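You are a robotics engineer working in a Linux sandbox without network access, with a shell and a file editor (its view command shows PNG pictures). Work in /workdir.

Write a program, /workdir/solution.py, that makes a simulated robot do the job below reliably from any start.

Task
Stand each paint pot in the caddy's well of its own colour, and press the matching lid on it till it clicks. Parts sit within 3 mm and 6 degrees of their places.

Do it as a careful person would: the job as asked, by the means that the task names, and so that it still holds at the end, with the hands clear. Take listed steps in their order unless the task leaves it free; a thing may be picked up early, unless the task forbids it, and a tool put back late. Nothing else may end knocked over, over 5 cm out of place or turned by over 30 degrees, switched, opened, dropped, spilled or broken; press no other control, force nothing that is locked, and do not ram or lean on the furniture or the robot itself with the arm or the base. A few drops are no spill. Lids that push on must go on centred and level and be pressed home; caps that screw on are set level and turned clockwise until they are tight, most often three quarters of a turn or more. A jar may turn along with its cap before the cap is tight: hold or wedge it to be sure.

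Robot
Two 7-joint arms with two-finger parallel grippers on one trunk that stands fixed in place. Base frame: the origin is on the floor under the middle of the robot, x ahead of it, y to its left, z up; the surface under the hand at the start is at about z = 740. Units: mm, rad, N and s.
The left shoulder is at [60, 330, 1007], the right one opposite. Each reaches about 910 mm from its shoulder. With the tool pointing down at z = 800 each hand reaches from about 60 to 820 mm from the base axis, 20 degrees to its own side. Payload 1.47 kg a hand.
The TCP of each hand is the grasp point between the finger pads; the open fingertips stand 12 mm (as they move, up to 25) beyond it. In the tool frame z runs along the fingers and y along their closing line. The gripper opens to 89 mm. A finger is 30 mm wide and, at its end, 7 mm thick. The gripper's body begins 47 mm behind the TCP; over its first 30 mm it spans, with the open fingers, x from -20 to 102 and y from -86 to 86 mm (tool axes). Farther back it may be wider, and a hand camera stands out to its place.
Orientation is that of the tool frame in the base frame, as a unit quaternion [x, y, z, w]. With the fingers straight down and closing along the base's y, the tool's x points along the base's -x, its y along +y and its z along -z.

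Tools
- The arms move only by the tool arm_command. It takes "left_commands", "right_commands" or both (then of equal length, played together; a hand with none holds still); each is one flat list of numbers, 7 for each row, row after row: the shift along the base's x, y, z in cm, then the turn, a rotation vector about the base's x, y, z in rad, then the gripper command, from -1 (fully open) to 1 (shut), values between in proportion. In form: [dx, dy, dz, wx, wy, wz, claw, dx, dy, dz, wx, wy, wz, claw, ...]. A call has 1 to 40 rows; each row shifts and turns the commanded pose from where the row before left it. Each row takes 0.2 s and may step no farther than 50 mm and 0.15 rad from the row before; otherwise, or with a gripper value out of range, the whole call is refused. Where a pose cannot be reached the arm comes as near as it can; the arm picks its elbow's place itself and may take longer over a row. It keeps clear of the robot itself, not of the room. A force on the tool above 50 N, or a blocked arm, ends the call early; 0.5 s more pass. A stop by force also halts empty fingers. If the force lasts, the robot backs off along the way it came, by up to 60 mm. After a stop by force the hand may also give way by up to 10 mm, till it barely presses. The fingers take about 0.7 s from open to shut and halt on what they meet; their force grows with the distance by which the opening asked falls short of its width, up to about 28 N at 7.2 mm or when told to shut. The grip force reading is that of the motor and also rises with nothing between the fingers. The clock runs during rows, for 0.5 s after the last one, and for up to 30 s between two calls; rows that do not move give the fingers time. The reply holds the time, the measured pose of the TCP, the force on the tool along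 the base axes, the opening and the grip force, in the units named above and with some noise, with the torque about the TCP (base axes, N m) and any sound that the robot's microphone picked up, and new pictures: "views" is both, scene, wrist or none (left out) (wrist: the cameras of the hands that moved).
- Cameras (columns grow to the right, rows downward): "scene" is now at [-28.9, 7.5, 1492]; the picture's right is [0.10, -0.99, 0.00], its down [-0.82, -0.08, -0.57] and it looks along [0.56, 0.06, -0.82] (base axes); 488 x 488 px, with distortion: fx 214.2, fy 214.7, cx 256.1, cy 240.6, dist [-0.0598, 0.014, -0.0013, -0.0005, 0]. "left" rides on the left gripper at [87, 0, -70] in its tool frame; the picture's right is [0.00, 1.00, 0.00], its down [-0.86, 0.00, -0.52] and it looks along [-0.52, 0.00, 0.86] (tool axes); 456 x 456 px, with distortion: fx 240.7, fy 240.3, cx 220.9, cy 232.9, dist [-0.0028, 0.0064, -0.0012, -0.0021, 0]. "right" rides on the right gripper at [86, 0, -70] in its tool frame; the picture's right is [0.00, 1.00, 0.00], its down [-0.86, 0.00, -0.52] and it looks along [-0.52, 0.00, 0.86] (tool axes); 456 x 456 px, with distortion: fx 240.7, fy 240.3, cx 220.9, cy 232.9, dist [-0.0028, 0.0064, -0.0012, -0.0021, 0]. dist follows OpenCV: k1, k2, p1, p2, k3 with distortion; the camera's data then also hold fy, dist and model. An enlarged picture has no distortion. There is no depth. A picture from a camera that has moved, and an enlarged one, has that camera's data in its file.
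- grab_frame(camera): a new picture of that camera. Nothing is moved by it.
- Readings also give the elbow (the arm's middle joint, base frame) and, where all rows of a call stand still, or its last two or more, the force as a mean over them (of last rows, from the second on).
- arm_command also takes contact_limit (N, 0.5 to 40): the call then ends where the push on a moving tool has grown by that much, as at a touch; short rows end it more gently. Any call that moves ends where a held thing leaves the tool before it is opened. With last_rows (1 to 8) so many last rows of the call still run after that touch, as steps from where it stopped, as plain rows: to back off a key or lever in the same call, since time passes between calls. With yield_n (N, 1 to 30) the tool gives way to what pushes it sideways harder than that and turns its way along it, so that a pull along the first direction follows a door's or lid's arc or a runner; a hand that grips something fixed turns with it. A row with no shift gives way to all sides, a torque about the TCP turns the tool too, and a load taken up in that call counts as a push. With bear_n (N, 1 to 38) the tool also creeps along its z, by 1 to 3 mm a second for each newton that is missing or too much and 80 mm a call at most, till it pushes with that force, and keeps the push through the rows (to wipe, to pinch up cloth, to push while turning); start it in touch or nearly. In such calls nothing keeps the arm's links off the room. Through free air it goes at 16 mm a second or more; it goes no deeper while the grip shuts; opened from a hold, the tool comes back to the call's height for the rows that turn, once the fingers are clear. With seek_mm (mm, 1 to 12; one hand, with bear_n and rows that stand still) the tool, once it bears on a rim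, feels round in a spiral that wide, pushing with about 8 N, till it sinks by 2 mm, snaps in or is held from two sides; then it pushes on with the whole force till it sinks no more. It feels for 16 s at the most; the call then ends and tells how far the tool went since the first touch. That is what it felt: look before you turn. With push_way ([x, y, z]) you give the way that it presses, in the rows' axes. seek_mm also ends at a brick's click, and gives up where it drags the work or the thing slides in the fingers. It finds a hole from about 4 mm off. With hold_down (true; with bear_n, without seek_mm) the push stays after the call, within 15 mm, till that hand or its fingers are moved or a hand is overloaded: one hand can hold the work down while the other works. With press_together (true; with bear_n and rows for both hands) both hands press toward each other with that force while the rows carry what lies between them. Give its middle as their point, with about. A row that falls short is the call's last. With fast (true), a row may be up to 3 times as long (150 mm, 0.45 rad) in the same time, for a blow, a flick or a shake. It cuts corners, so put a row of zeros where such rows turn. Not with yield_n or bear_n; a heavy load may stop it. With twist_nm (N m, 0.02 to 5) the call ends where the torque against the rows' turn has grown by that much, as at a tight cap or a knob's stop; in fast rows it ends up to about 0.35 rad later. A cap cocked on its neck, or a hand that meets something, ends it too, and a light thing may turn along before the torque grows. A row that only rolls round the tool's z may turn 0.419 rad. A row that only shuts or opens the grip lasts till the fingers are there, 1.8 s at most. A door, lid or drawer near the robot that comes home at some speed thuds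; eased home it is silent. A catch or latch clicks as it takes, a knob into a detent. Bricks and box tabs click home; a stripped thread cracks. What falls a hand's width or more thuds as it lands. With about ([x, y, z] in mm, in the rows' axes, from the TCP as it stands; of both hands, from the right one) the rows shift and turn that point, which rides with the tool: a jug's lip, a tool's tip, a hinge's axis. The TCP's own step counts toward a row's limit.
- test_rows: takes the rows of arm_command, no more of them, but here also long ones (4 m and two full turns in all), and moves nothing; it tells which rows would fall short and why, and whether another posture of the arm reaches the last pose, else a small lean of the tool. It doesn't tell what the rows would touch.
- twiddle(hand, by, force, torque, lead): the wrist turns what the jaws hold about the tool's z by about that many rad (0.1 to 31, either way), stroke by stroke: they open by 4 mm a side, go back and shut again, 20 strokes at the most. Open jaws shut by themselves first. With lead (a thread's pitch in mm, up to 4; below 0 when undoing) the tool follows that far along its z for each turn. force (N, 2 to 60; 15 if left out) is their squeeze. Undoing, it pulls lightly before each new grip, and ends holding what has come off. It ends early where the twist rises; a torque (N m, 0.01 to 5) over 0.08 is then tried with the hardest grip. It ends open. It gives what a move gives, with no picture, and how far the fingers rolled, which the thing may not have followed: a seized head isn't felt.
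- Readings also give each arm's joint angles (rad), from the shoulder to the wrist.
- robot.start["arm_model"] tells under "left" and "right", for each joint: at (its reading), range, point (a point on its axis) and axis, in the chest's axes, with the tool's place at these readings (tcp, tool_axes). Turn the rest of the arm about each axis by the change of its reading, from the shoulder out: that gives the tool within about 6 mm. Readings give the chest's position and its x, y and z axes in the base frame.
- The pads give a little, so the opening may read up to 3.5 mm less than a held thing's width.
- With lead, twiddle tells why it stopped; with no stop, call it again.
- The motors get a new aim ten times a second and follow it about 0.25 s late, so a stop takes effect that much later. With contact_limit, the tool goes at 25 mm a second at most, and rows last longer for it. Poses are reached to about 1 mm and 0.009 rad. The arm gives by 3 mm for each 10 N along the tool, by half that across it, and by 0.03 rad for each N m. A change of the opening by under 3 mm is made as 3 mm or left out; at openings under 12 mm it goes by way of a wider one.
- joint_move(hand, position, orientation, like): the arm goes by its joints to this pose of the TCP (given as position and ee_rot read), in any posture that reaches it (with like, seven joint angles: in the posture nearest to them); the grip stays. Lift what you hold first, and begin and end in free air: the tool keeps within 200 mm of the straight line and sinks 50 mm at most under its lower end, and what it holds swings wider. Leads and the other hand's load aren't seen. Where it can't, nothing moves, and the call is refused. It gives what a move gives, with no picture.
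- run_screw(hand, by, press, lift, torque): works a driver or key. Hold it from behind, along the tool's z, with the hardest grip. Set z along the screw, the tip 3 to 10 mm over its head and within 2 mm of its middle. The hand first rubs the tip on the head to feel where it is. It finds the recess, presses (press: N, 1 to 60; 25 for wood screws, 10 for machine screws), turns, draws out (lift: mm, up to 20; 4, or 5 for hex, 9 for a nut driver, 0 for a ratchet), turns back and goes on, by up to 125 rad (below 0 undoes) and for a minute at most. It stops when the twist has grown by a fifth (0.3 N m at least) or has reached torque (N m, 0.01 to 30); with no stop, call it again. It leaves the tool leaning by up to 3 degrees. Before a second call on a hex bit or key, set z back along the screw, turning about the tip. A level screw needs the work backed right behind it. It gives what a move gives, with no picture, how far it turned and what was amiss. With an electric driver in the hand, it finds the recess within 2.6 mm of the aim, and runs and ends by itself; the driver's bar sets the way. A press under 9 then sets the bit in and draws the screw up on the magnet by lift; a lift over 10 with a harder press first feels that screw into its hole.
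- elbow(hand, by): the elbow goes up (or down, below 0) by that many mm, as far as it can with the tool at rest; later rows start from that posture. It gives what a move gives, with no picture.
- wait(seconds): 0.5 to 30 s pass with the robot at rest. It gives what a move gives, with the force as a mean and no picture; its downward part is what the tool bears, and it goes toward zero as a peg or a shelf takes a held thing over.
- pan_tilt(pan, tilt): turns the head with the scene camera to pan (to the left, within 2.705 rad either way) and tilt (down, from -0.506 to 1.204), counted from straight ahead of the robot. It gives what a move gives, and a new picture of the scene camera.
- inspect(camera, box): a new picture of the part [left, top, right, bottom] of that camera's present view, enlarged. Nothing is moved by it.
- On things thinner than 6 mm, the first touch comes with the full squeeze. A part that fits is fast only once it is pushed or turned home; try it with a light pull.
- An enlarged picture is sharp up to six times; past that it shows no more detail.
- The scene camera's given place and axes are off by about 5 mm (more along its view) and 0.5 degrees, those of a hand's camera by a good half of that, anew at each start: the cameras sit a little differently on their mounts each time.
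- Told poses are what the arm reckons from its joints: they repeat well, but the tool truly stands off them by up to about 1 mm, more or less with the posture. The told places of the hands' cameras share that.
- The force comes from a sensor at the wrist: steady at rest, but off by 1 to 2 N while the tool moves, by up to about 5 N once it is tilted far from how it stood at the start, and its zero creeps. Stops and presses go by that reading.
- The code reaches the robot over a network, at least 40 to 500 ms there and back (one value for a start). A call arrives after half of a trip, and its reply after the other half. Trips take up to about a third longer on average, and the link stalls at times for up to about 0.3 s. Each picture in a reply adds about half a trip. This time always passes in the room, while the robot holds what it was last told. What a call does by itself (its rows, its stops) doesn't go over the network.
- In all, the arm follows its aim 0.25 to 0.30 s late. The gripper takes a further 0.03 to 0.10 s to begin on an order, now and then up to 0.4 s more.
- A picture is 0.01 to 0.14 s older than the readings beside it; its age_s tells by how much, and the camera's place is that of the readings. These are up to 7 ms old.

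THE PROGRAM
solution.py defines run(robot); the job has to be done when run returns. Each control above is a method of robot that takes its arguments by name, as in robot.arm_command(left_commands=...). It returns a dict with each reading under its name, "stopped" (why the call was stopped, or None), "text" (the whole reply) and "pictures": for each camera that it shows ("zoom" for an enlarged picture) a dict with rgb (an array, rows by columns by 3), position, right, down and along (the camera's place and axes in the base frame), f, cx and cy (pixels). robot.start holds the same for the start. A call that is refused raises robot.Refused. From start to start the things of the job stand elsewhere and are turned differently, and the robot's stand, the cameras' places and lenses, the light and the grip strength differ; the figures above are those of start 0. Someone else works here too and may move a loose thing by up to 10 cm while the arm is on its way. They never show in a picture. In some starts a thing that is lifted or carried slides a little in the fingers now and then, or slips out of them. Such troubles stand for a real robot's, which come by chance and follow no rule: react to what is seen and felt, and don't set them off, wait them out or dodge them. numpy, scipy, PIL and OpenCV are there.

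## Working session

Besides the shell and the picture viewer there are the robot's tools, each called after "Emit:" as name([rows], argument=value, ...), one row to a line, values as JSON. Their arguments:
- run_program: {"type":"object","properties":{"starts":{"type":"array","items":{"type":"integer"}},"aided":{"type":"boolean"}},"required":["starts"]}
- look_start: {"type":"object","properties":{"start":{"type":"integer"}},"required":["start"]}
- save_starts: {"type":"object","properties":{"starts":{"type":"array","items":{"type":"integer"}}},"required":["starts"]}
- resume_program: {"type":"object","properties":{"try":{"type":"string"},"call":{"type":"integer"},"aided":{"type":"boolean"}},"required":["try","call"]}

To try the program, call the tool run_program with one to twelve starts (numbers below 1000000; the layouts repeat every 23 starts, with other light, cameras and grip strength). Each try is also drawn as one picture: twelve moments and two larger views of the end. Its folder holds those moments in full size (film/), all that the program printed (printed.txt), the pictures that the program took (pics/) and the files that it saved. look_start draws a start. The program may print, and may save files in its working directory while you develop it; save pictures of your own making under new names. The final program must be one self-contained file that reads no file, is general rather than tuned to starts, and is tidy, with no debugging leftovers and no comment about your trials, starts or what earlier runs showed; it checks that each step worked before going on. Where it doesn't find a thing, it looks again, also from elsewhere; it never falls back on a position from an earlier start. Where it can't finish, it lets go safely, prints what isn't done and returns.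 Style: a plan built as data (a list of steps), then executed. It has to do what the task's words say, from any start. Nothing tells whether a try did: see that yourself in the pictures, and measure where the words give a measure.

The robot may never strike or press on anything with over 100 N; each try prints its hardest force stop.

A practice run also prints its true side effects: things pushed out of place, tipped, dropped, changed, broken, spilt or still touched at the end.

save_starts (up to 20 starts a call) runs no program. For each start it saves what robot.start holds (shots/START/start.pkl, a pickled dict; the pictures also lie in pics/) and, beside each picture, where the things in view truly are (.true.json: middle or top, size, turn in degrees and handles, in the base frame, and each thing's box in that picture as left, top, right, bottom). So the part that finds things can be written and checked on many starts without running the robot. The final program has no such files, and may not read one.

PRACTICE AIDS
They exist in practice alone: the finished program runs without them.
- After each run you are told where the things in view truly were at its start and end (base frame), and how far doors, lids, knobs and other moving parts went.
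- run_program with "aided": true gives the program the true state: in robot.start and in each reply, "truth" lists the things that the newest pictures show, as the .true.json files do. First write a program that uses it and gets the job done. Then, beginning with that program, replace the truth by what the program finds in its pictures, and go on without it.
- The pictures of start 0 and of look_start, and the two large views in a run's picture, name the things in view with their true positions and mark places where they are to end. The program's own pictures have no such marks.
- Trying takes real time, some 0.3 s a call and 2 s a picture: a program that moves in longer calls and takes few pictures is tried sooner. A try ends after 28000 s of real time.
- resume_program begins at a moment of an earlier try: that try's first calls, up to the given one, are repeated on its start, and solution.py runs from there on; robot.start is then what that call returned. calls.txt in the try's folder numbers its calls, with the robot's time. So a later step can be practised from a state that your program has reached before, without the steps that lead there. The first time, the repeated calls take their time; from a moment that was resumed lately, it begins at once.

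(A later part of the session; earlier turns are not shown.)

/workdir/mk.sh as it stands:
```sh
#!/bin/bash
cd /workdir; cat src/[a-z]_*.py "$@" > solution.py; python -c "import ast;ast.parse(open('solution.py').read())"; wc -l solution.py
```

```bash
cd /workdir; cat src/g_job.py
```

```text
# ----------------------------------------------------------------------------- the job

class Job:
    def __init__(self, robot):
        self.robot = robot
        self.arms = {side: Arm(robot, side) for side in ("left", "right")}
        self.room = Room()
        self.head_pictures = []
        self.landmark = None            # the caddy as the hands' cameras first measured it
        self.head_shift = np.zeros(3)   # from where the head sees things to where the hands do
        self.doubtful = set()           # parts that may have tumbled since they were seen closely
        self.mishap_at = np.zeros(3)    # where the working hand was at the last setback
        self.tried = Counter()          # how often each grip has been chosen
        self.closed = set()             # colours whose lids have clicked
        self.askew = []                 # lids that didn't sit right at the last look

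    # ---- getting about

    def route(self, arm, goal):
        """Poses on a way above the things on the table that keeps off the tall ones."""
        start, points = arm.pose, arm.points()
        first, last = arm.angles(start), arm.angles(goal)

        def on_way(share, detour):
            position = start.position + share * (goal.position - start.position)
            return Pose(position + detour * (1 - abs(2 * share - 1)), lean(*first + share * (last - first)))

        def risk(detour):
            swept = np.vstack([on_way(share, detour).place(points) for share in np.arange(0.1, 1, 0.1)])
            return max(6 - self.room.gaps(swept).min(), 0) + np.linalg.norm(detour) / 100

        detours = np.array(list(product((0, -50, -120), (0, -60, 60), (0, 10, 60))))
        return on_way(0.5, min(detours, key=risk) if risk(detours[0]) else detours[0]), goal

    def withdraw(self, arm):
        """Put an arm out of the way, in a known posture."""
        arm.rise()
        if self.room.caddy and arm.can_go(*(way := self.route(arm, arm.rest))):
            arm.go(*way)
        else:
            arm.rise(CARRY_FLOOR + 55)
        arm.settle()

    def rest(self, keep=None):
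        """Withdraw both arms, or all but one."""
        for arm in self.arms.values():
            if arm is not keep and not arm.resting:
                self.withdraw(arm)

    def travel(self, arm, goal, **options):
        """Go to a pose above the things on the table, if need be by way of the resting posture."""
        self.rest(keep=arm)
        arm.rise()
        way = self.route(arm, goal)
        if not arm.can_go(*way):
            self.withdraw(arm)
            way = self.route(arm, goal)
        arm.go(*way, step=25 if arm.load else 45, **options)

    def best_azimuth(self, arm, hold, middle, width, ignore, tilt=None):
        """From which side the hand best holds a part there: (cost, azimuth)."""
        choices = [(np.inf, 0.0)]
        for swing in np.arange(-5, 6) * 15 * DEG:
            azimuth = arm.facing(middle) + swing
            pose = hold.pose(middle, azimuth, tilt)
            if arm.reaches(pose) and arm.reaches(pose.raised(70)):
                bumps = sum(bump.is_above(pose) for bump in arm.bumps)
                choices.append((self.room.tightness(pose, width, ignore) + 2 * abs(swing) + 10 * bumps, azimuth))
        return min(choices)

    def nearer_arm(self, point):
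        return self.arms["left" if point[1] > 0 else "right"]

    # ---- looking

    def survey(self):
        """Take stock in new, enlarged pictures of the whole table from the head's camera."""
        self.rest()
        whole = View(self.robot.pan_tilt(pan=0, tilt=0.85)["pictures"]["scene"], (0, 0))
        self.head_pictures = []
        for xs in ((260, 640), (580, 970)):
            for ys in ((-600, -170), (-230, 230), (170, 600)):
                corners = whole.project(np.array([(x, y, TABLE) for x in xs for y in ys]))
                box = whole.box_round((corners.min(0) + corners.max(0)) / 2, np.ptp(corners, axis=0).max() / 2)
                self.head_pictures.append(self.robot.inspect(camera="scene", box=box)["pictures"]["zoom"])
        self.take_stock()

    def head_views(self):
        tint = np.median([table_tint(picture) for picture in self.head_pictures], axis=0)
        return [View({**picture, "position": picture["position"] + self.head_shift}, tint)
                for picture in self.head_pictures]

    def take_stock(self):
        """Find the caddy, the loose parts and the other things in the head's pictures."""
        views = self.head_views()
        self.room.find_caddy(views)
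        self.room.find_parts(views)
        self.room.map_clutter(views)

    def views_round(self, arm, point, aside):
        """Yield the hand's views of a point: from above, and from this far aside on both flanks."""
        facing = arm.facing(point)
        shifts = sorted(plane_grid((-160, -160), (161, 161), 0, 20).reshape(-1, 3), key=np.linalg.norm)
        for swing, tilt, beyond, height in ((0, 30, 0, 200), (-70, 0, aside, 170), (70, 0, aside, 170)):
            eye = np.r_[point[:2], CADDY_TOP + height] + beyond * heading(facing + swing * DEG)
            tools = lean(facing + swing * DEG, tilt * DEG), lean(facing, 45 * DEG)
            for tool, shift in product(tools, shifts):
                pose = Pose(eye + shift - tool @ CAMERA, tool)
                if (pose.sees(point) and arm.reaches(pose)
                        and self.room.gaps(pose.place(hand_points(89))).min() > 10):
                    self.travel(arm, pose, opening=89)
                    yield arm.look()
                    break

    def true_camera(self, side):
        """Find how the hand's camera sits on its mount, from three views of the caddy."""
        arm, middle = self.arms[side], self.room.caddy.place((0, 0))
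        views = list(self.views_round(arm, middle, 60))
        if len(views) < 2:
            raise Setback(f"the {side} hand can't get views of the caddy")
        caddy = spot_caddy(views[:1], middle[:2] - 130, middle[:2] + 130)
        caddy, mount, agree = fit_caddy(views, caddy, true_mount=True)
        if agree < 500 or abs(mount[:3]).max() > 16:
            raise Setback(f"the {side} camera's views of the caddy don't agree")
        arm.mount = mount
        self.room.caddy = self.landmark = caddy

    def true_head(self):
        """Find how far off the head's camera sees things, and what else shows the paints' colours."""
        self.survey()
        self.head_shift += self.landmark.place((0, 0)) - self.room.caddy.place((0, 0))
        self.take_stock()
        self.room.map_backdrop(self.head_views())

    def examine(self, part, spot):
        """See from three sides how the part lies near a spot; tells whether it is there."""
        room, arm, views, zooms = self.room, self.nearer_arm(spot), [], []
        for view in self.views_round(arm, spot, 100):
            views.append(view)
            middle = thickest_paint(room.unexplained(views, part.colour), part.colour, spot)
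            zooms.append(arm.enlarge(view, middle))
        if len(views) < 2:
            return False
        other = thickest_paint(views, part.colour, spot)
        starts = [middle] + [other] * int(np.linalg.norm(other - middle) > 5)
        found = [seen for start in starts for seen in fit_stray(zooms, part, start)
                 if seen.score > CLOSE_UP[part.kind] and room.is_possible(part, seen)]
        if not found:
            return False
        seen = max(found, key=lambda seen: seen.score)
        self.doubtful.discard(part)
        if room.caddy.distance(seen.middle) < 0:
            room.follow_caddy(views)
        if room.is_home(part, seen):
            room.seated.add(part)
        else:
            room.loose[part] = seen
        return True

    def overhead_views(self):
        """Pictures of the table from straight above, for what the head can't see."""
        views = []
        for y in (-300, 0, 300):
            arm = self.nearer_arm((0, y))
            self.travel(arm, Pose(np.array([520.0, y, TABLE + 260]), lean(0, 30 * DEG)), opening=89)
            views.append(arm.look())
        return views

    def search(self, part):
        """Examine the likely places till the part is found, however it lies."""
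        room, examined = self.room, []

        def spots():
            if part in room.loose:
                yield room.loose.pop(part).middle
            yield from room.likely_spots(self.head_views(), part, self.mishap_at)[:3]
            yield from room.likely_spots(self.overhead_views(), part, self.mishap_at)[:4]

        for spot in spots():
            if all(np.linalg.norm((spot - other)[:2]) > 30 for other in examined):
                examined.append(spot)
                if self.examine(part, spot):
                    room.map_clutter(self.head_views())
                    return
                room.misses[part].append(spot)
        raise Setback(f"{part} isn't to be seen")

    # ---- putting right what has tumbled

    def choose_turn(self, part, seen):
        """(Arm, grasp) for a part that lies anyhow, such that it can be set down more upright."""
        floor = hull_of(part, seen.middle, seen.axis, 0)[:, 2].min()
        frame = lean(np.arctan2(seen.axis[1], seen.axis[0]), -np.arccos(seen.axis[2])) @ lean(0, 0)
        choices = []
        for degrees in range(-180, 180, 3):
            tools = [frame @ lean(roll * DEG, degrees * DEG) for roll in range(0, 360, 15)]
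            tools = [tool for tool in tools if tool[2, 2] < -0.45 and abs(tool[2, 1]) < 0.55]
            for offset, depth in product((-11, -5, 0, 5, 11), (1, 4, 9)):
                hold = Hold(np.array([offset, 0, reach_of_fingers(part.width) - depth]), upward(degrees * DEG))
                if not tools or hold.overlap(part) < 5:
                    continue
                cost = hold.landing(part)[0] + 20 / hold.overlap(part) + abs(offset) / 20
                for tool, arm in product(tools, self.arms.values()):
                    grasp = Pose(seen.middle - tool @ hold.middle, tool)
                    if (grasp.place(hand_corners(part.width + 14))[:, 2].min() > floor + 2
                            and arm.reaches(grasp) and arm.reaches(grasp.raised(70))):
                        swing = abs(arm.angles(grasp)[0] - arm.facing(grasp.position))
                        grip = part, arm, degrees // 15
                        awkward = swing ** 2 + 3 * abs(tool[2, 1]) + tool[2, 2] + 3 * self.tried[grip]
                        choices.append((cost + awkward, grip, grasp))
        best = np.inf, None, None
        for cost, grip, grasp in sorted(choices, key=lambda choice: choice[0]):
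            if cost < best[0]:
                cost += self.room.tightness(grasp, part.width + 14, part)
                best = min(best, (cost, grip, grasp), key=lambda choice: choice[0])
        if best[0] == np.inf:
            raise Setback(f"{part} can't be gripped as it lies")
        self.tried[best[1]] += 1
        return best[1][1], best[2]

    def set_down(self, arm):
        """Put the load on a free spot of the table, as upright as may be; tells where."""
        part, hold = arm.load
        _, tilt, height = hold.landing(part)
        for spot in self.room.free_spots(arm.pose.position):
            middle = spot + height * UP
            cost, azimuth = self.best_azimuth(arm, hold, middle, part.width + 8, part, tilt)
            if cost < 3:
                break
        else:
            raise Setback(f"there is no room for {part}")
        self.travel(arm, hold.pose(middle, azimuth, tilt).raised(CARRY_FLOOR - TABLE))
        arm.lower(hold.pose(middle, azimuth, tilt))
        arm.release()
        return middle

    def right(self, part):
        """Take a part from where it has fallen, and set it on the table; it may need a second turn."""
        seen = self.room.loose[part]
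        arm, grasp = self.choose_turn(part, seen)
        lowest = grasp.place(hand_corners(part.width))[:, 2].min()
        self.travel(arm, grasp.raised(max(CARRY_FLOOR, seen.middle[2] + 35) - lowest), opening=part.width + 14)
        arm.grip(part, seen, grasp)
        del self.room.loose[part]
        arm.go(arm.pose.shifted(self.room.way_out(seen.middle)))
        arm.rise()
        arm.check_hold(arm.look())
        if not self.examine(part, self.set_down(arm)):
            raise Setback(f"{part} isn't where it was put down")

    def make_ready(self, part):
        """See to it that the part stands upright on the table, unless it is in its place."""
        if part in self.doubtful or part not in self.room.loose:
            self.search(part)
        for _ in range(4):
            if part in self.room.seated:
                return
            seen, height = self.room.loose[part], TABLE + part.shape.height / 2
            if seen.axis[2] > np.cos(15 * DEG) and abs(seen.middle[2] - height) < 4:
                self.room.loose[part] = Sighting(np.r_[seen.middle[:2], height], UP, seen.score)
                return
            self.right(part)
        raise Setback(f"{part} won't stand upright")

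    # ---- handling

    def choose_grip(self, part, start, end):
        """The arm and the hold that suit both places best."""
        choices = []
        for arm, degrees in product(self.arms.values(), range(0, 50, 5)):
            hold = Hold.planned(part, degrees * DEG)
            cost = (self.best_azimuth(arm, hold, start, part.width + 16, part)[0]
                    + self.best_azimuth(arm, hold, end, part.width + 8, part)[0]
                    + 8 * hold.tilt + 0.7 * arm.resting + self.tried[part, arm, degrees])
            choices.append((cost, arm, hold, degrees))
        cost, arm, hold, degrees = min(choices, key=lambda choice: choice[0])
        if cost == np.inf:
            raise Setback(f"{part} is out of reach")
        self.tried[part, arm, degrees] += 1
        return arm, hold

    def pick(self, arm, part, hold):
        """Look at the part from high and from close till it is steady, then grip and lift it."""
        opening, seen = part.width + 16, self.room.loose[part]
        for look in range(6):
            if look % 2 == 0:
                azimuth = self.best_azimuth(arm, hold, seen.middle, opening, part)[1]
                rise = CARRY_FLOOR + 10 - TABLE - GRIP_RISE[part.kind]
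                self.travel(arm, hold.pose(seen.middle, azimuth).raised(rise), opening=opening)
            else:
                rise = part.shape.height + 8 - GRIP_RISE[part.kind]
                arm.descend(hold.pose(seen.middle, azimuth).raised(rise))
            before, seen = seen, fit_part([arm.look()], part, standing_near(seen.middle), [8, 8])
            if seen.score < CLOSE_UP[part.kind]:
                raise Setback(f"{part} isn't where it was")
            self.room.loose[part] = seen
            if look % 2 and np.linalg.norm(seen.middle - before.middle) < 2.5:
                arm.grip(part, seen, hold.pose(seen.middle, azimuth))
                del self.room.loose[part]
                arm.rise()
                return
        raise Setback(f"{part} doesn't stand still")

    def deliver(self, arm):
        """Bring the load over its place, measure it and the caddy there, and set it in."""
        room, part = self.room, arm.load[0]
        for _ in range(4):
            seat, hold = room.seat(part), arm.load[1]
            cost, azimuth = self.best_azimuth(arm, hold, seat, part.width + 8, part)
            if cost == np.inf or hold.overlap(part) < 3:
                break
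            rise = CARRY_FLOOR + part.shape.height / 2 - seat[2]
            self.travel(arm, hold.pose(seat - 35 * heading(azimuth), azimuth).raised(rise))
            view = arm.look()
            hold = arm.check_hold(view)
            if not room.follow_caddy([view.without([arm.pose.place(hull_of(part, *hold))])]):
                self.survey()
                continue
            home = hold.pose(room.seat(part), azimuth)
            arm.go(home.raised(rise), step=20)
            if -5 < arm.lower(home, ENTRY[part.kind]) < ENTRY[part.kind] / 2:
                arm.release()
                return
        raise Setback(f"{part} doesn't go into its place")

    def place(self, part):
        """Put a part in its place, and see that it sits there."""
        room = self.room
        self.make_ready(part)
        if part in room.seated:
            return
        self.doubtful.add(part)
        arm, hold = self.choose_grip(part, room.loose[part].middle, room.seat(part))
        self.pick(arm, part, hold)
        self.deliver(arm)
        seen = fit_part([arm.look()], part, gripped_near(room.seat(part), UP, arm.pose.tool),
                        [2, 2, 2, 0.04], 0.2, pull=0.02)
        if seen.score < 0.45 or not room.is_home(part, seen):
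            raise Setback(f"{part} doesn't sit right")
        room.seated.add(part)

    def stand_pot(self, colour):
        self.place(Part(colour, "pot"))

    def touch(self, lid):
        """Set the shut fingertips on a lid; returns the arm and how much too high the lid felt."""
        top = self.room.seat(lid) + lid.shape.height / 2 * UP
        choices = []
        for arm, tilt in product(self.arms.values(), np.arange(0, 50, 5) * DEG):
            tip = Hold(np.array([-15.0 * (tilt > 0), 0, reach_of_fingers(0)]), upward(tilt))
            cost, azimuth = self.best_azimuth(arm, tip, top, 0, lid)
            choices.append((cost + 8 * tilt + 10 * arm.resting, arm, tip.pose(top, azimuth)))
        _, arm, pose = min(choices, key=lambda choice: choice[0])
        self.travel(arm, pose.raised(14), opening=0, still=2)
        arm.move(pose.raised(-4), step=2, contact_limit=4)
        return arm, arm.pose.position[2] - pose.position[2]

    def put_lid_on(self, colour):
        """Lay the lid on its pot, and press its middle till it clicks."""
        lid = Part(colour, "lid")
        if Part(colour, "pot") not in self.room.seated:
            return
        self.place(lid)
        arm, excess = self.touch(lid)
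        if abs(excess) > 3.5 or not arm.press(CLICK_FORCE):
            self.room.seated.remove(lid)
            raise Setback(f"{lid} didn't click")
        self.closed.add(colour)

    def look_over(self):
        """See that the closed pots still stand right, and push down any that has been lifted."""
        room, middle = self.room, self.room.caddy.place((0, 0))
        views = list(self.views_round(self.nearer_arm(middle), middle, 60))
        if not views or not room.follow_caddy(views):
            raise Setback("the caddy isn't where it was")
        self.askew = [lid for lid in (Part(colour, "lid") for colour in self.closed) if not room.is_home(
            lid, fit_part(views, lid, lying_near(room.seat(lid), UP), [2, 2, 2, 0.05, 0.05], 0.2, pull=0.01))]
        for lid in self.askew:
            self.touch(lid)[0].press(CLICK_FORCE / 3)
        if self.askew:
            raise Setback(f"{self.askew[0]} sat askew")

    def recover(self):
        """Free the hands, and see anew where everything is."""
        for arm in self.arms.values():
            if not arm.resting:
                self.mishap_at = arm.pose.position
            if arm.load:
                self.withdraw(arm)
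                self.set_down(arm)
        self.survey()

    def leave(self):
        """Put down on the spot whatever is still held, and take the hands away."""
        for arm in self.arms.values():
            if arm.load:
                arm.lower(arm.pose.raised(TABLE - arm.pose.position[2]))
                arm.release()
        self.rest()


PLAN = ([("survey",), ("true_camera", "left"), ("true_camera", "right"), ("true_head",)]
        + [("stand_pot", colour) for colour in ORDER]
        + [("put_lid_on", colour) for colour in ORDER]
        + [("look_over",), ("leave",)])
ATTEMPTS = 5


def run(robot):
    job, upset = Job(robot), False
    for step, *arguments in PLAN:
        for attempt in range(ATTEMPTS):
            try:
                if upset and (step != "leave" or attempt == 0):
                    job.recover()
                upset = False
                getattr(job, step)(*arguments)
                break
            except (Setback, robot.Refused) as setback:
                print(f"Setback: {setback}.")
                upset = True
    undone = [f"{part} isn't in its place" for part in PARTS if part not in job.room.seated]
    undone += [f"the {colour} lid isn't pressed on" for colour in ORDER if colour not in job.closed]
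    undone += [f"{lid} sits askew" for lid in job.askew]
    print(f"Not done: {'; '.join(undone)}." if undone else "All pots stand in their wells, lids clicked on.")
```

```bash
cd /workdir; cat dev_hook.py dev_inject.py ev.sh ed.py
```

```text
# ---- development hooks
import pickle as _pk, time as _tm, traceback as _tb
np.set_printoptions(precision=1,suppress=True,linewidth=220)
_F=open('dev.txt','w'); _T={}; _N=[0]; _PF=open('log.pkl','wb'); _T0=_tm.time()
def _log(*a): print(_N[0],*a,file=_F,flush=True)
class _Proxy:
    def __init__(s,r): s._r=r; s.start=r.start; s.Refused=r.Refused
    def __getattr__(s,n):
        def f(**k):
            r=getattr(s._r,n)(**k); _N[0]+=1
            for t in r.get('truth') or []: _T[t['name']]=t
            for cam,p in r['pictures'].items(): _pk.dump((_N[0],cam,p,dict(_T),{q:r.get(q) for q in r if q.endswith(('position','ee_rot','width'))}),_PF)
            if n in('arm_command','joint_move'):
                h=k.get('hand') or ('left' if 'left_commands' in k else 'right')
                ex=[l[:110] for l in r['text'].split('\n') if not l.startswith(('left_','right_','chest','head','clock','left joints','right joints'))]
                _log(' ',h[0],n[0],len(k.get(h+'_commands',[]))//7,[q for q in k if q in('contact_limit','bear_n')] or '',r[h+'_position'],'F',r[h+'_contact_force'],'w',r[h+'_width'],'t',r['clock'],ex or '',r[h+'_joint angles'] if n[0]=='j' else '')
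            return r
        return f
def _truth(part):
    t=_T.get(part.colour+(' paint pot' if part.kind=='pot' else ' pot lid')); return t and (np.array(t['centre']),t['tilt'])
_fp=fit_part
def fit_part(views,part,*a,**k):
    s=_fp(views,part,*a,**k); t=_truth(part)
    if views[0].eye[2]<1300: _log('FIT',part,len(a[1]),s.middle,'lean %.1f'%np.degrees(np.arccos(min(s.axis[2],1))),'score %.2f'%s.score,*(('err',s.middle-t[0],t[1]) if t else ()))
    return s
_fc=fit_caddy
def fit_caddy(*a,**k):
    r=_fc(*a,**k); _log('CADDY',np.array(r[0])*[1,1,57.3],r[2],r[1]); return r
def _wrap(name,cls=Job):
    f=getattr(cls,name)
    def g(s,*a,**k):
        if name not in('lower','choose_grip','press'): _log('==',name,*[x for x in a if isinstance(x,(str,Part,np.ndarray))])
        r=f(s,*a,**k)
        if name=='lower': _log('SHORT %.1f'%r)
        if name=='choose_grip': _log('GRIP',r[0].side,round(r[1].tilt/DEG))
        if name=='choose_turn': _log('TURN',r[0].side,r[0].angles(r[1])/DEG,r[1].local(a[1].middle))
        if name=='take_stock': _log('STOCK',{p.colour[:3]+p.kind[0]:round(float(v.score),2) for p,v in s.room.loose.items()},s.head_shift)
        return r
    setattr(cls,name,g)
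for _n in('stand_pot','put_lid_on','true_camera','take_stock','recover','choose_grip','examine','choose_turn','set_down','search'): _wrap(_n)
_wrap('lower',Arm)
_fs=fit_stray
def fit_stray(views,part,m):
    global fit_part
    keep,fit_part=fit_part,_fp
    S=_fs(views,part,m); fit_part=keep; t=_truth(part)
    for s in S: _log('STRAY',part,m,s.middle,'slant %.1f'%np.degrees(np.arccos(min(s.axis[2],1))),'score %.2f'%s.score,*(('err',s.middle-t[0],t[1]) if t else ()))
    return S
_init=Setback.__init__
def _si(s,m): _log('SETBACK',m); _init(s,m)
Setback.__init__=_si
_run=run
def run(robot):
    try: _run(_Proxy(robot))
    except Exception: _log(_tb.format_exc()); raise
    finally: _PF.close(); import resource; _log('END real %.0f cpu %.0f mem %.0f'%(_tm.time()-_T0,_tm.process_time(),resource.getrusage(0).ru_maxrss/1e3))
# ---- injected drops
_INJ={}; _MOVE=set()
_pick=Job.pick; _cg=Job.choose_grip
def _plan(s):
    if not hasattr(s,'_rng'):
        s._rng=np.random.default_rng(int(s.robot.start['left_position'][0]*10+s.robot.start['right_position'][2]*7))
        pots=s._rng.choice(6,2,replace=False); lids=s._rng.choice(6,2,replace=False)
        _INJ[PARTS[pots[0]]]='drop'; _INJ[PARTS[pots[1]]]=s._rng.choice(['lie','lie','flip'])
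        _MOVE.add(PARTS[s._rng.integers(12)])
        _INJ[PARTS[6+lids[0]]]='drop'; _INJ[PARTS[6+lids[1]]]=s._rng.choice(['flip','drop'])
def choose_grip(s,part,a,b):
    _plan(s); arm,hold=_cg(s,part,a,b)
    if _INJ.get(part)=='flip': hold=Hold.planned(part,50*DEG)
    return arm,hold
def pick(s,arm,part,hold):
    _pick(s,arm,part,hold); mode=_INJ.pop(part,None); rng=s._rng
    if not mode: return
    _log('INJECT',mode,part); hold=arm.load[1]
    if mode=='drop':
        for _ in range(50):
            m=s.room.caddy.place((rng.uniform(-150,150),rng.uniform(-85,85)))+(CARRY_FLOOR-CADDY_TOP+part.shape.height/2)*UP
            c,az=s.best_azimuth(arm,hold,m,50,part)
            if c<9 and s.room.caddy.distance(m)<10: break
        s.travel(arm,hold.pose(m,az))
    else:
        tilt=(62 if mode=='lie' else -70)*DEG
        H=-((hand_corners(60)-hold.middle)@upward(tilt)).min()+6
        for spot in s.room.free_spots(arm.pose.position):
            m=spot+max(H,30)*UP; c,az=s.best_azimuth(arm,hold,m,50,part,tilt)
            if c<3: break
        az+=rng.uniform(-.5,.5)
        s.travel(arm,hold.pose(m,az,tilt).raised(70)); arm.descend(hold.pose(m,az,tilt))
    arm.load=None; arm.move(opening=part.width+14)
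    raise Setback('injected drop of %s'%(part,))
Job.pick=pick; Job.choose_grip=choose_grip

_del=Job.deliver
def deliver(s,arm):
    part=arm.load[0]
    if part in _MOVE:
        _MOVE.clear(); a=s._rng.uniform(0,6.28); d=s._rng.uniform(40,100); c=s.room.caddy
        s.room.caddy=Caddy(c.x+d*np.cos(a),c.y+d*np.sin(a),c.yaw+s._rng.uniform(-.3,.3)); _log('INJECT caddy',d)
    _del(s,arm)
Job.deliver=deliver
#!/bin/bash
# events of runs
for r in "$@"; do echo "## $r"; grep -E "SETBACK|INJECT|STRAY|TURN|END|Error|Traceback|== examine" /workdir/runs/$r/dev.txt | sed -e 's/the //g' -e 's/  */ /g' | cut -c1-150; done
def sub(p,a,b):
    p='/workdir/src/'+p+'.py'
    s=open(p).read(); assert s.count(a)==1,(p,a,s.count(a)); open(p,'w').write(s.replace(a,b))
```

```bash
cd /workdir; ./mk.sh; cat > lint.py <<'E'
import ast,re,builtins,symtable,sys
src=open('solution.py').read(); t=ast.parse(src)
words=re.findall(r'[A-Za-z_]\w*',src)
from collections import Counter
c=Counter(words)
names=set()
for n in ast.walk(t):
    if isinstance(n,(ast.FunctionDef,ast.ClassDef)): names.add(n.name)
    if isinstance(n,ast.Name) and isinstance(n.ctx,ast.Store): names.add(n.id)
    if isinstance(n,ast.Attribute) and isinstance(n.ctx,ast.Store): names.add(n.attr)
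    if isinstance(n,ast.alias): names.add(n.asname or n.name)
    if isinstance(n,ast.arg): names.add(n.arg)
print('once:',[n for n in names if c[n]==1])
st=symtable.symtable(src,'s','exec'); top={s.get_name() for s in st.get_symbols() if s.is_assigned() or s.is_imported() or s.is_namespace()}
def walk(x):
    for s in x.get_symbols():
        if s.is_global() and s.get_name() not in top and not hasattr(builtins,s.get_name()): print('undefined',x.get_name(),s.get_name())
        if x.get_type()=='function' and s.is_local() and not s.is_referenced() and s.get_name() not in('_','self','cls','.0'):
            if not any(s.get_name() in [q.get_name() for q in ch.get_symbols()] for ch in x.get_children()): print('unused',x.get_name(),s.get_name())
    for ch in x.get_children(): walk(ch)
walk(st)
print('long:',[(i+1,len(l)) for i,l in enumerate(src.split('\n')) if len(l)>112])
attrs={n.attr for n in ast.walk(t) if isinstance(n,ast.Attribute) and isinstance(n.value,ast.Name) and n.value.id in('self','room','arm','job','hold','pose','caddy','view','part','seen')}
print('attrs?',[a for a in attrs if a not in names])
E
python lint.py; ./mk.sh dev_hook.py dev_inject.py; rm -rf src_v3; cp -r src src_v3; df -h /workdir | tail -1; du -sh runs; free -m
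```

```text
1325 solution.py
once: ['run', '__str__']
unused seen_from_above grid
unused seen_from_above name
unused spot_caddy surround
unused contours heights
unused fit_part part
unused thickest_paint colour
unused thickest_paint spot
unused hull_of middle
unused hull_of circle
unused plate z
unused plate y
unused known_hulls colours
unused refit hulls
unused unexplained ring
unused map_clutter outline
unused map_clutter block
unused gaps cells
unused way_out middle
unused survey ys
unused head_views tint
unused choose_turn frame
long: [(411, 116), (968, 113)]
attrs? ['append']
1427 solution.py
/dev/vda        252G  5.0G   77G   7% /
3.5G	runs
               total        used        free      shared  buff/cache   available
Mem:            3984         331        2887          13         998        3653
Swap:              0           0           0
```

Emit:
run_program(starts=[42,45,47,27,29,31], aided=true)

```text
start 42: the program ran to its end; ended at 1840 s after 877 calls; force stops 0; side effects: none; picture: runs/019_start42/film.png
truly, at the start (base frame, mm): paint caddy middle [681.0, -30.0, 753.0], turned -89.0 degrees; red paint pot middle [448.0, 269.0, 759.0], turned 15.0 degrees; orange paint pot middle [404.0, -10.0, 759.0], turned 146.0 degrees; yellow paint pot middle [690.0, 189.0, 759.0], turned -107.0 degrees; green paint pot middle [783.0, 205.0, 759.0], turned 68.0 degrees; blue paint pot middle [425.0, 57.0, 759.0], turned 39.0 degrees; purple paint pot middle [588.0, 338.0, 759.0], turned -61.0 degrees; red pot lid middle [612.0, -231.0, 746.0], turned -58.0 degrees; orange pot lid middle [489.0, -191.0, 746.0], turned 112.0 degrees; yellow pot lid middle [528.0, -79.0, 746.0], turned -37.0 degrees; green pot lid middle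 [737.0, -303.0, 746.0], turned 62.0 degrees; blue pot lid middle [635.0, -380.0, 746.0], turned -147.0 degrees; purple pot lid middle [881.0, -378.0, 746.0], turned -135.0 degrees; painted ladybird middle [537.0, 420.0, 750.0], turned -90.0 degrees; red rose head middle [630.0, 421.0, 752.0], turned -90.0 degrees; pink daisy head middle [538.0, 505.0, 751.0], turned -90.0 degrees
truly, at the end (base frame, mm): paint caddy middle [681.0, -30.0, 753.0], turned -89.0 degrees; red paint pot middle [635.0, 81.0, 771.0], turned 1.0 degrees; orange paint pot middle [697.0, 61.0, 771.0], turned 108.0 degrees; yellow paint pot middle [725.0, 4.0, 771.0], turned -122.0 degrees; green paint pot middle [726.0, -62.0, 771.0], turned 47.0 degrees; blue paint pot middle [701.0, -119.0, 771.0], turned 10.0 degrees; purple paint pot middle [641.0, -143.0, 771.0], turned -103.0 degrees; red pot lid middle [635.0, 81.0, 788.0], turned -32.0 degrees; orange pot lid middle [697.0, 61.0, 788.0], turned 115.0 degrees; yellow pot lid middle [725.0, 4.0, 788.0], turned -21.0 degrees; green pot lid middle [726.0, -62.0, 788.0], turned 112.0 degrees; blue pot lid middle [701.0, -119.0, 788.0], turned 148.0 degrees; purple pot lid middle [641.0, -142.0, 789.0], turned -144.0 degrees; pink daisy head middle [538.0, 505.0, 751.0], turned -90.0 degrees; painted ladybird middle [537.0, 420.0, 750.0], turned -90.0 degrees; leaf pair middle [533.0, 600.0, 746.0], turned 9.0 degrees
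Setback: something is in the way of the left hand.
Setback: injected drop of the purple pot.
Setback: injected drop of the orange lid.
Setback: the purple lid doesn't sit right.
Setback: the purple lid isn't to be seen.
Setback: the purple lid isn't to be seen.
Setback: the purple lid isn't to be seen.
Setback: the purple lid isn't to be seen.
Setback: injected drop of the blue lid.
Not done: the purple lid isn't in its place; the purple lid isn't pressed on.

start 45: the program ran to its end; ended at 1500 s after 764 calls; force stops 0; side effects: none; picture: runs/019_start45/film.png
truly, at the start (base frame, mm): paint caddy middle [658.0, -20.0, 753.0], turned -90.0 degrees; red paint pot middle [507.0, 264.0, 759.0], turned 160.0 degrees; orange paint pot middle [778.0, -15.0, 759.0], turned -10.0 degrees; yellow paint pot middle [656.0, 305.0, 759.0], turned 134.0 degrees; green paint pot middle [587.0, 213.0, 759.0], turned -158.0 degrees; blue paint pot middle [654.0, 178.0, 759.0], turned 49.0 degrees; purple paint pot middle [516.0, 75.0, 759.0], turned 133.0 degrees; red pot lid middle [598.0, -270.0, 746.0], turned -175.0 degrees; orange pot lid middle [767.0, -217.0, 746.0], turned 77.0 degrees; yellow pot lid middle [693.0, -256.0, 746.0], turned -139.0 degrees; green pot lid middle [463.0, -101.0, 746.0], turned 15.0 degrees; blue pot lid middle [466.0, -186.0, 746.0], turned -89.0 degrees; purple pot lid middle [335.0, -210.0, 746.0], turned 138.0 degrees; painted ladybird middle [537.0, 420.0, 750.0], turned -90.0 degrees; red rose head middle [630.0, 421.0, 752.0], turned -90.0 degrees
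truly, at the end (base frame, mm): paint caddy middle [656.0, -20.0, 753.0], turned -91.0 degrees; green paint pot middle [699.0, -54.0, 771.0], turned -180.0 degrees; blue paint pot middle [671.0, -110.0, 771.0], turned 31.0 degrees; purple paint pot middle [610.0, -130.0, 771.0], turned 112.0 degrees; red pot lid middle [615.0, 93.0, 788.0], turned 131.0 degrees; orange pot lid middle [677.0, 70.0, 788.0], turned 131.0 degrees; yellow pot lid middle [701.0, 13.0, 788.0], turned -117.0 degrees; green pot lid middle [699.0, -54.0, 788.0], turned 24.0 degrees; blue pot lid middle [671.0, -110.0, 788.0], turned -88.0 degrees; purple pot lid middle [335.0, -210.0, 746.0], turned 138.0 degrees; pink daisy head middle [538.0, 505.0, 751.0], turned -90.0 degrees; painted ladybird middle [537.0, 420.0, 750.0], turned -90.0 degrees; leaf pair middle [533.0, 600.0, 746.0], turned 9.0 degrees; yellow daisy head middle [628.0, 505.0, 751.0], turned -90.0 degrees; red rose head middle [630.0, 421.0, 752.0], turned -90.0 degrees; blue star flower head middle [720.0, 505.0, 751.0], turned -90.0 degrees
Setback: injected drop of the orange pot.
Setback: the purple pot doesn't sit right.
Setback: the purple pot isn't to be seen.
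Setback: the purple pot isn't to be seen.
Setback: the purple pot isn't to be seen.
Setback: the purple pot isn't to be seen.
Setback: injected drop of the blue pot.
Setback: injected drop of the red lid.
Not done: the purple pot isn't in its place; the purple lid isn't in its place; the purple lid isn't pressed on.

start 47: the program ran to its end; ended at 1066 s after 611 calls; force stops 0; side effects: none; picture: runs/019_start47/film.png
truly, at the start (base frame, mm): paint caddy middle [627.0, -44.0, 753.0], turned -98.0 degrees; red paint pot middle [641.0, 211.0, 759.0], turned 77.0 degrees; orange paint pot middle [773.0, 221.0, 759.0], turned -57.0 degrees; yellow paint pot middle [483.0, 258.0, 759.0], turned -43.0 degrees; green paint pot middle [513.0, 166.0, 759.0], turned -123.0 degrees; blue paint pot middle [781.0, 6.0, 759.0], turned 111.0 degrees; purple paint pot middle [623.0, 318.0, 759.0], turned 3.0 degrees; red pot lid middle [429.0, -314.0, 746.0], turned -21.0 degrees; orange pot lid middle [724.0, -266.0, 746.0], turned 6.0 degrees; yellow pot lid middle [514.0, -271.0, 746.0], turned -133.0 degrees; green pot lid middle [439.0, -130.0, 746.0], turned -14.0 degrees; blue pot lid middle [815.0, -318.0, 746.0], turned -22.0 degrees; purple pot lid middle [450.0, 26.0, 746.0], turned 53.0 degrees; painted ladybird middle [537.0, 420.0, 750.0], turned -90.0 degrees; red rose head middle [630.0, 421.0, 752.0], turned -90.0 degrees; pink daisy head middle [538.0, 505.0, 751.0], turned -90.0 degrees
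truly, at the end (base frame, mm): paint caddy middle [627.0, -44.0, 753.0], turned -98.0 degrees; green paint pot middle [667.0, -84.0, 771.0], turned -67.0 degrees; blue paint pot middle [633.0, -136.0, 771.0], turned 66.0 degrees; purple paint pot middle [569.0, -149.0, 771.0], turned -38.0 degrees; red pot lid middle [598.0, 72.0, 788.0], turned -3.0 degrees; orange pot lid middle [658.0, 43.0, 788.0], turned 50.0 degrees; yellow pot lid middle [676.0, -17.0, 788.0], turned -114.0 degrees; green pot lid middle [667.0, -84.0, 788.0], turned -5.0 degrees; blue pot lid middle [633.0, -136.0, 788.0], turned -31.0 degrees; purple pot lid middle [569.0, -149.0, 788.0], turned 30.0 degrees; pink daisy head middle [538.0, 505.0, 751.0], turned -90.0 degrees; painted ladybird middle [537.0, 420.0, 750.0], turned -90.0 degrees; leaf pair middle [533.0, 600.0, 746.0], turned 9.0 degrees; yellow daisy head middle [628.0, 505.0, 751.0], turned -90.0 degrees; red rose head middle [630.0, 421.0, 752.0], turned -90.0 degrees; blue star flower head middle [720.0, 505.0, 751.0], turned -90.0 degrees
Setback: injected drop of the blue pot.
Setback: injected drop of the green pot.
Setback: injected drop of the orange lid.
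Setback: injected drop of the blue lid.
All pots stand in their wells, lids clicked on.

start 27: the program ran to its end; ended at 2585 s after 1169 calls; force stops 0; side effects: none; picture: runs/019_start27/film.png
truly, at the start (base frame, mm): paint caddy middle [667.0, -63.0, 753.0], turned -74.0 degrees; red paint pot middle [385.0, 46.0, 759.0], turned 12.0 degrees; orange paint pot middle [483.0, -5.0, 759.0], turned -99.0 degrees; yellow paint pot middle [504.0, 134.0, 759.0], turned -87.0 degrees; green paint pot middle [636.0, 251.0, 759.0], turned -168.0 degrees; blue paint pot middle [836.0, 162.0, 759.0], turned 50.0 degrees; purple paint pot middle [725.0, 203.0, 759.0], turned -68.0 degrees; red pot lid middle [437.0, -400.0, 746.0], turned -83.0 degrees; orange pot lid middle [612.0, -468.0, 746.0], turned -131.0 degrees; yellow pot lid middle [437.0, -227.0, 746.0], turned 19.0 degrees; green pot lid middle [777.0, -364.0, 746.0], turned 160.0 degrees; blue pot lid middle [598.0, -319.0, 746.0], turned -24.0 degrees; purple pot lid middle [501.0, -135.0, 746.0], turned -174.0 degrees; painted ladybird middle [537.0, 320.0, 750.0], turned -90.0 degrees; red rose head middle [630.0, 321.0, 752.0], turned -90.0 degrees; pink daisy head middle [538.0, 405.0, 751.0], turned -90.0 degrees
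truly, at the end (base frame, mm): paint caddy middle [663.0, -68.0, 753.0], turned -75.0 degrees; yellow paint pot middle [697.0, -26.0, 771.0], turned -105.0 degrees; green paint pot middle [714.0, -88.0, 771.0], turned -138.0 degrees; blue paint pot middle [704.0, -150.0, 771.0], turned 56.0 degrees; purple paint pot middle [651.0, -188.0, 771.0], turned -96.0 degrees; red pot lid middle [592.0, 29.0, 788.0], turned -41.0 degrees; orange pot lid middle [657.0, 23.0, 788.0], turned -94.0 degrees; yellow pot lid middle [437.0, -227.0, 746.0], turned 19.0 degrees; green pot lid middle [714.0, -88.0, 788.0], turned -161.0 degrees; blue pot lid middle [704.0, -150.0, 788.0], turned 96.0 degrees; purple pot lid middle [399.0, -420.0, 746.0], turned 0.0 degrees; leaf pair middle [533.0, 500.0, 746.0], turned 9.0 degrees; pink daisy head middle [538.0, 405.0, 751.0], turned -90.0 degrees; leaf pair middle [533.0, 565.0, 746.0], turned -4.0 degrees; leaf pair middle [533.0, 630.0, 746.0], turned 3.0 degrees; painted ladybird middle [537.0, 320.0, 750.0], turned -90.0 degrees
Setback: the yellow pot doesn't sit right.
Setback: the yellow pot isn't to be seen.
Setback: the yellow pot isn't to be seen.
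Setback: the yellow pot isn't to be seen.
Setback: the yellow pot isn't to be seen.
Setback: injected drop of the purple pot.
Setback: injected drop of the green pot.
Setback: injected drop of the purple lid.
Setback: something is in the way of the right hand.
Setback: the purple lid doesn't go into its place.
Setback: the purple lid isn't where it was put down.
Setback: the purple lid doesn't go into its place.
Setback: injected drop of the blue lid.
Not done: the yellow pot isn't in its place; the yellow lid isn't in its place; the purple lid isn't in its place; the yellow lid isn't pressed on; the purple lid isn't pressed on.

start 29: the program ran to its end; ended at 1146 s after 639 calls; force stops 0; side effects: none; picture: runs/019_start29/film.png
truly, at the start (base frame, mm): paint caddy middle [738.0, -77.0, 753.0], turned -90.0 degrees; red paint pot middle [739.0, 239.0, 759.0], turned 35.0 degrees; orange paint pot middle [486.0, -1.0, 759.0], turned 140.0 degrees; yellow paint pot middle [488.0, -74.0, 759.0], turned 38.0 degrees; green paint pot middle [417.0, -2.0, 759.0], turned 61.0 degrees; blue paint pot middle [460.0, 172.0, 759.0], turned -102.0 degrees; purple paint pot middle [592.0, 6.0, 759.0], turned -56.0 degrees; red pot lid middle [539.0, -273.0, 746.0], turned 167.0 degrees; orange pot lid middle [619.0, -437.0, 746.0], turned -161.0 degrees; yellow pot lid middle [659.0, -293.0, 746.0], turned 46.0 degrees; green pot lid middle [744.0, -330.0, 746.0], turned -37.0 degrees; blue pot lid middle [597.0, -185.0, 746.0], turned 134.0 degrees; purple pot lid middle [601.0, -73.0, 746.0], turned -10.0 degrees
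truly, at the end (base frame, mm): paint caddy middle [738.0, -77.0, 753.0], turned -90.0 degrees; green paint pot middle [782.0, -111.0, 771.0], turned 7.0 degrees; blue paint pot middle [756.0, -167.0, 771.0], turned -141.0 degrees; purple paint pot middle [694.0, -189.0, 771.0], turned -76.0 degrees; red pot lid middle [695.0, 35.0, 788.0], turned -169.0 degrees; orange pot lid middle [757.0, 12.0, 788.0], turned -105.0 degrees; yellow pot lid middle [783.0, -45.0, 788.0], turned 64.0 degrees; green pot lid middle [782.0, -111.0, 788.0], turned -20.0 degrees; blue pot lid middle [756.0, -167.0, 788.0], turned 143.0 degrees; purple pot lid middle [694.0, -189.0, 788.0], turned -23.0 degrees; pink daisy head middle [588.0, 455.0, 751.0], turned -90.0 degrees; leaf pair middle [583.0, 550.0, 746.0], turned 9.0 degrees; painted ladybird middle [587.0, 370.0, 750.0], turned -90.0 degrees; leaf pair middle [583.0, 615.0, 746.0], turned -4.0 degrees; leaf pair middle [583.0, 680.0, 746.0], turned 3.0 degrees; yellow daisy head middle [678.0, 455.0, 751.0], turned -90.0 degrees
Setback: injected drop of the yellow pot.
Setback: the blue pot doesn't go into its place.
Setback: injected drop of the green pot.
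Setback: the yellow lid doesn't go into its place.
Setback: injected drop of the orange lid.
Setback: the red lid doesn't go into its place.
Setback: injected drop of the blue lid.
All pots stand in their wells, lids clicked on.

start 31: the program ran to its end; ended at 1393 s after 809 calls; force stops 0; side effects: pc lid purple on the floor; picture: runs/019_start31/film.png
truly, at the start (base frame, mm): paint caddy middle [658.0, 180.0, 753.0], turned -90.0 degrees; red paint pot middle [414.0, 411.0, 759.0], turned -106.0 degrees; orange paint pot middle [491.0, 92.0, 759.0], turned 82.0 degrees; yellow paint pot middle [778.0, 145.0, 759.0], turned 106.0 degrees; green paint pot middle [522.0, 152.0, 759.0], turned -94.0 degrees; blue paint pot middle [625.0, 508.0, 759.0], turned 148.0 degrees; purple paint pot middle [415.0, 102.0, 759.0], turned 107.0 degrees; red pot lid middle [555.0, -193.0, 746.0], turned 28.0 degrees; orange pot lid middle [662.0, -99.0, 746.0], turned -150.0 degrees; yellow pot lid middle [585.0, -65.0, 746.0], turned 115.0 degrees; green pot lid middle [470.0, 10.0, 746.0], turned -153.0 degrees; blue pot lid middle [734.0, -161.0, 746.0], turned 7.0 degrees; purple pot lid middle [622.0, -198.0, 746.0], turned 94.0 degrees
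truly, at the end (base frame, mm): paint caddy middle [658.0, 180.0, 753.0], turned -90.0 degrees; red paint pot middle [614.0, 292.0, 771.0], turned -148.0 degrees; green paint pot middle [702.0, 148.0, 771.0], turned -90.0 degrees; blue paint pot middle [676.0, 90.0, 771.0], turned 108.0 degrees; purple paint pot middle [615.0, 68.0, 771.0], turned 106.0 degrees; red pot lid middle [614.0, 292.0, 788.0], turned 72.0 degrees; orange pot lid middle [676.0, 270.0, 788.0], turned -135.0 degrees; yellow pot lid middle [703.0, 213.0, 788.0], turned 142.0 degrees; green pot lid middle [702.0, 148.0, 788.0], turned -101.0 degrees; blue pot lid middle [676.0, 90.0, 788.0], turned 72.0 degrees; purple pot lid middle [33.0, -372.0, 21.0], turned -7.0 degrees; painted ladybird middle [537.0, 620.0, 750.0], turned -90.0 degrees; red rose head middle [630.0, 621.0, 752.0], turned -90.0 degrees; yellow daisy head middle [628.0, 705.0, 751.0], turned -90.0 degrees
Setback: injected drop of the red pot.
Setback: injected drop of the purple pot.
Setback: injected drop of the purple lid.
Setback: the purple lid isn't to be seen.
Setback: the purple lid isn't to be seen.
Setback: the purple lid isn't to be seen.
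Setback: the purple lid isn't to be seen.
Setback: injected drop of the blue lid.
Not done: the purple lid isn't in its place; the purple lid isn't pressed on.
```

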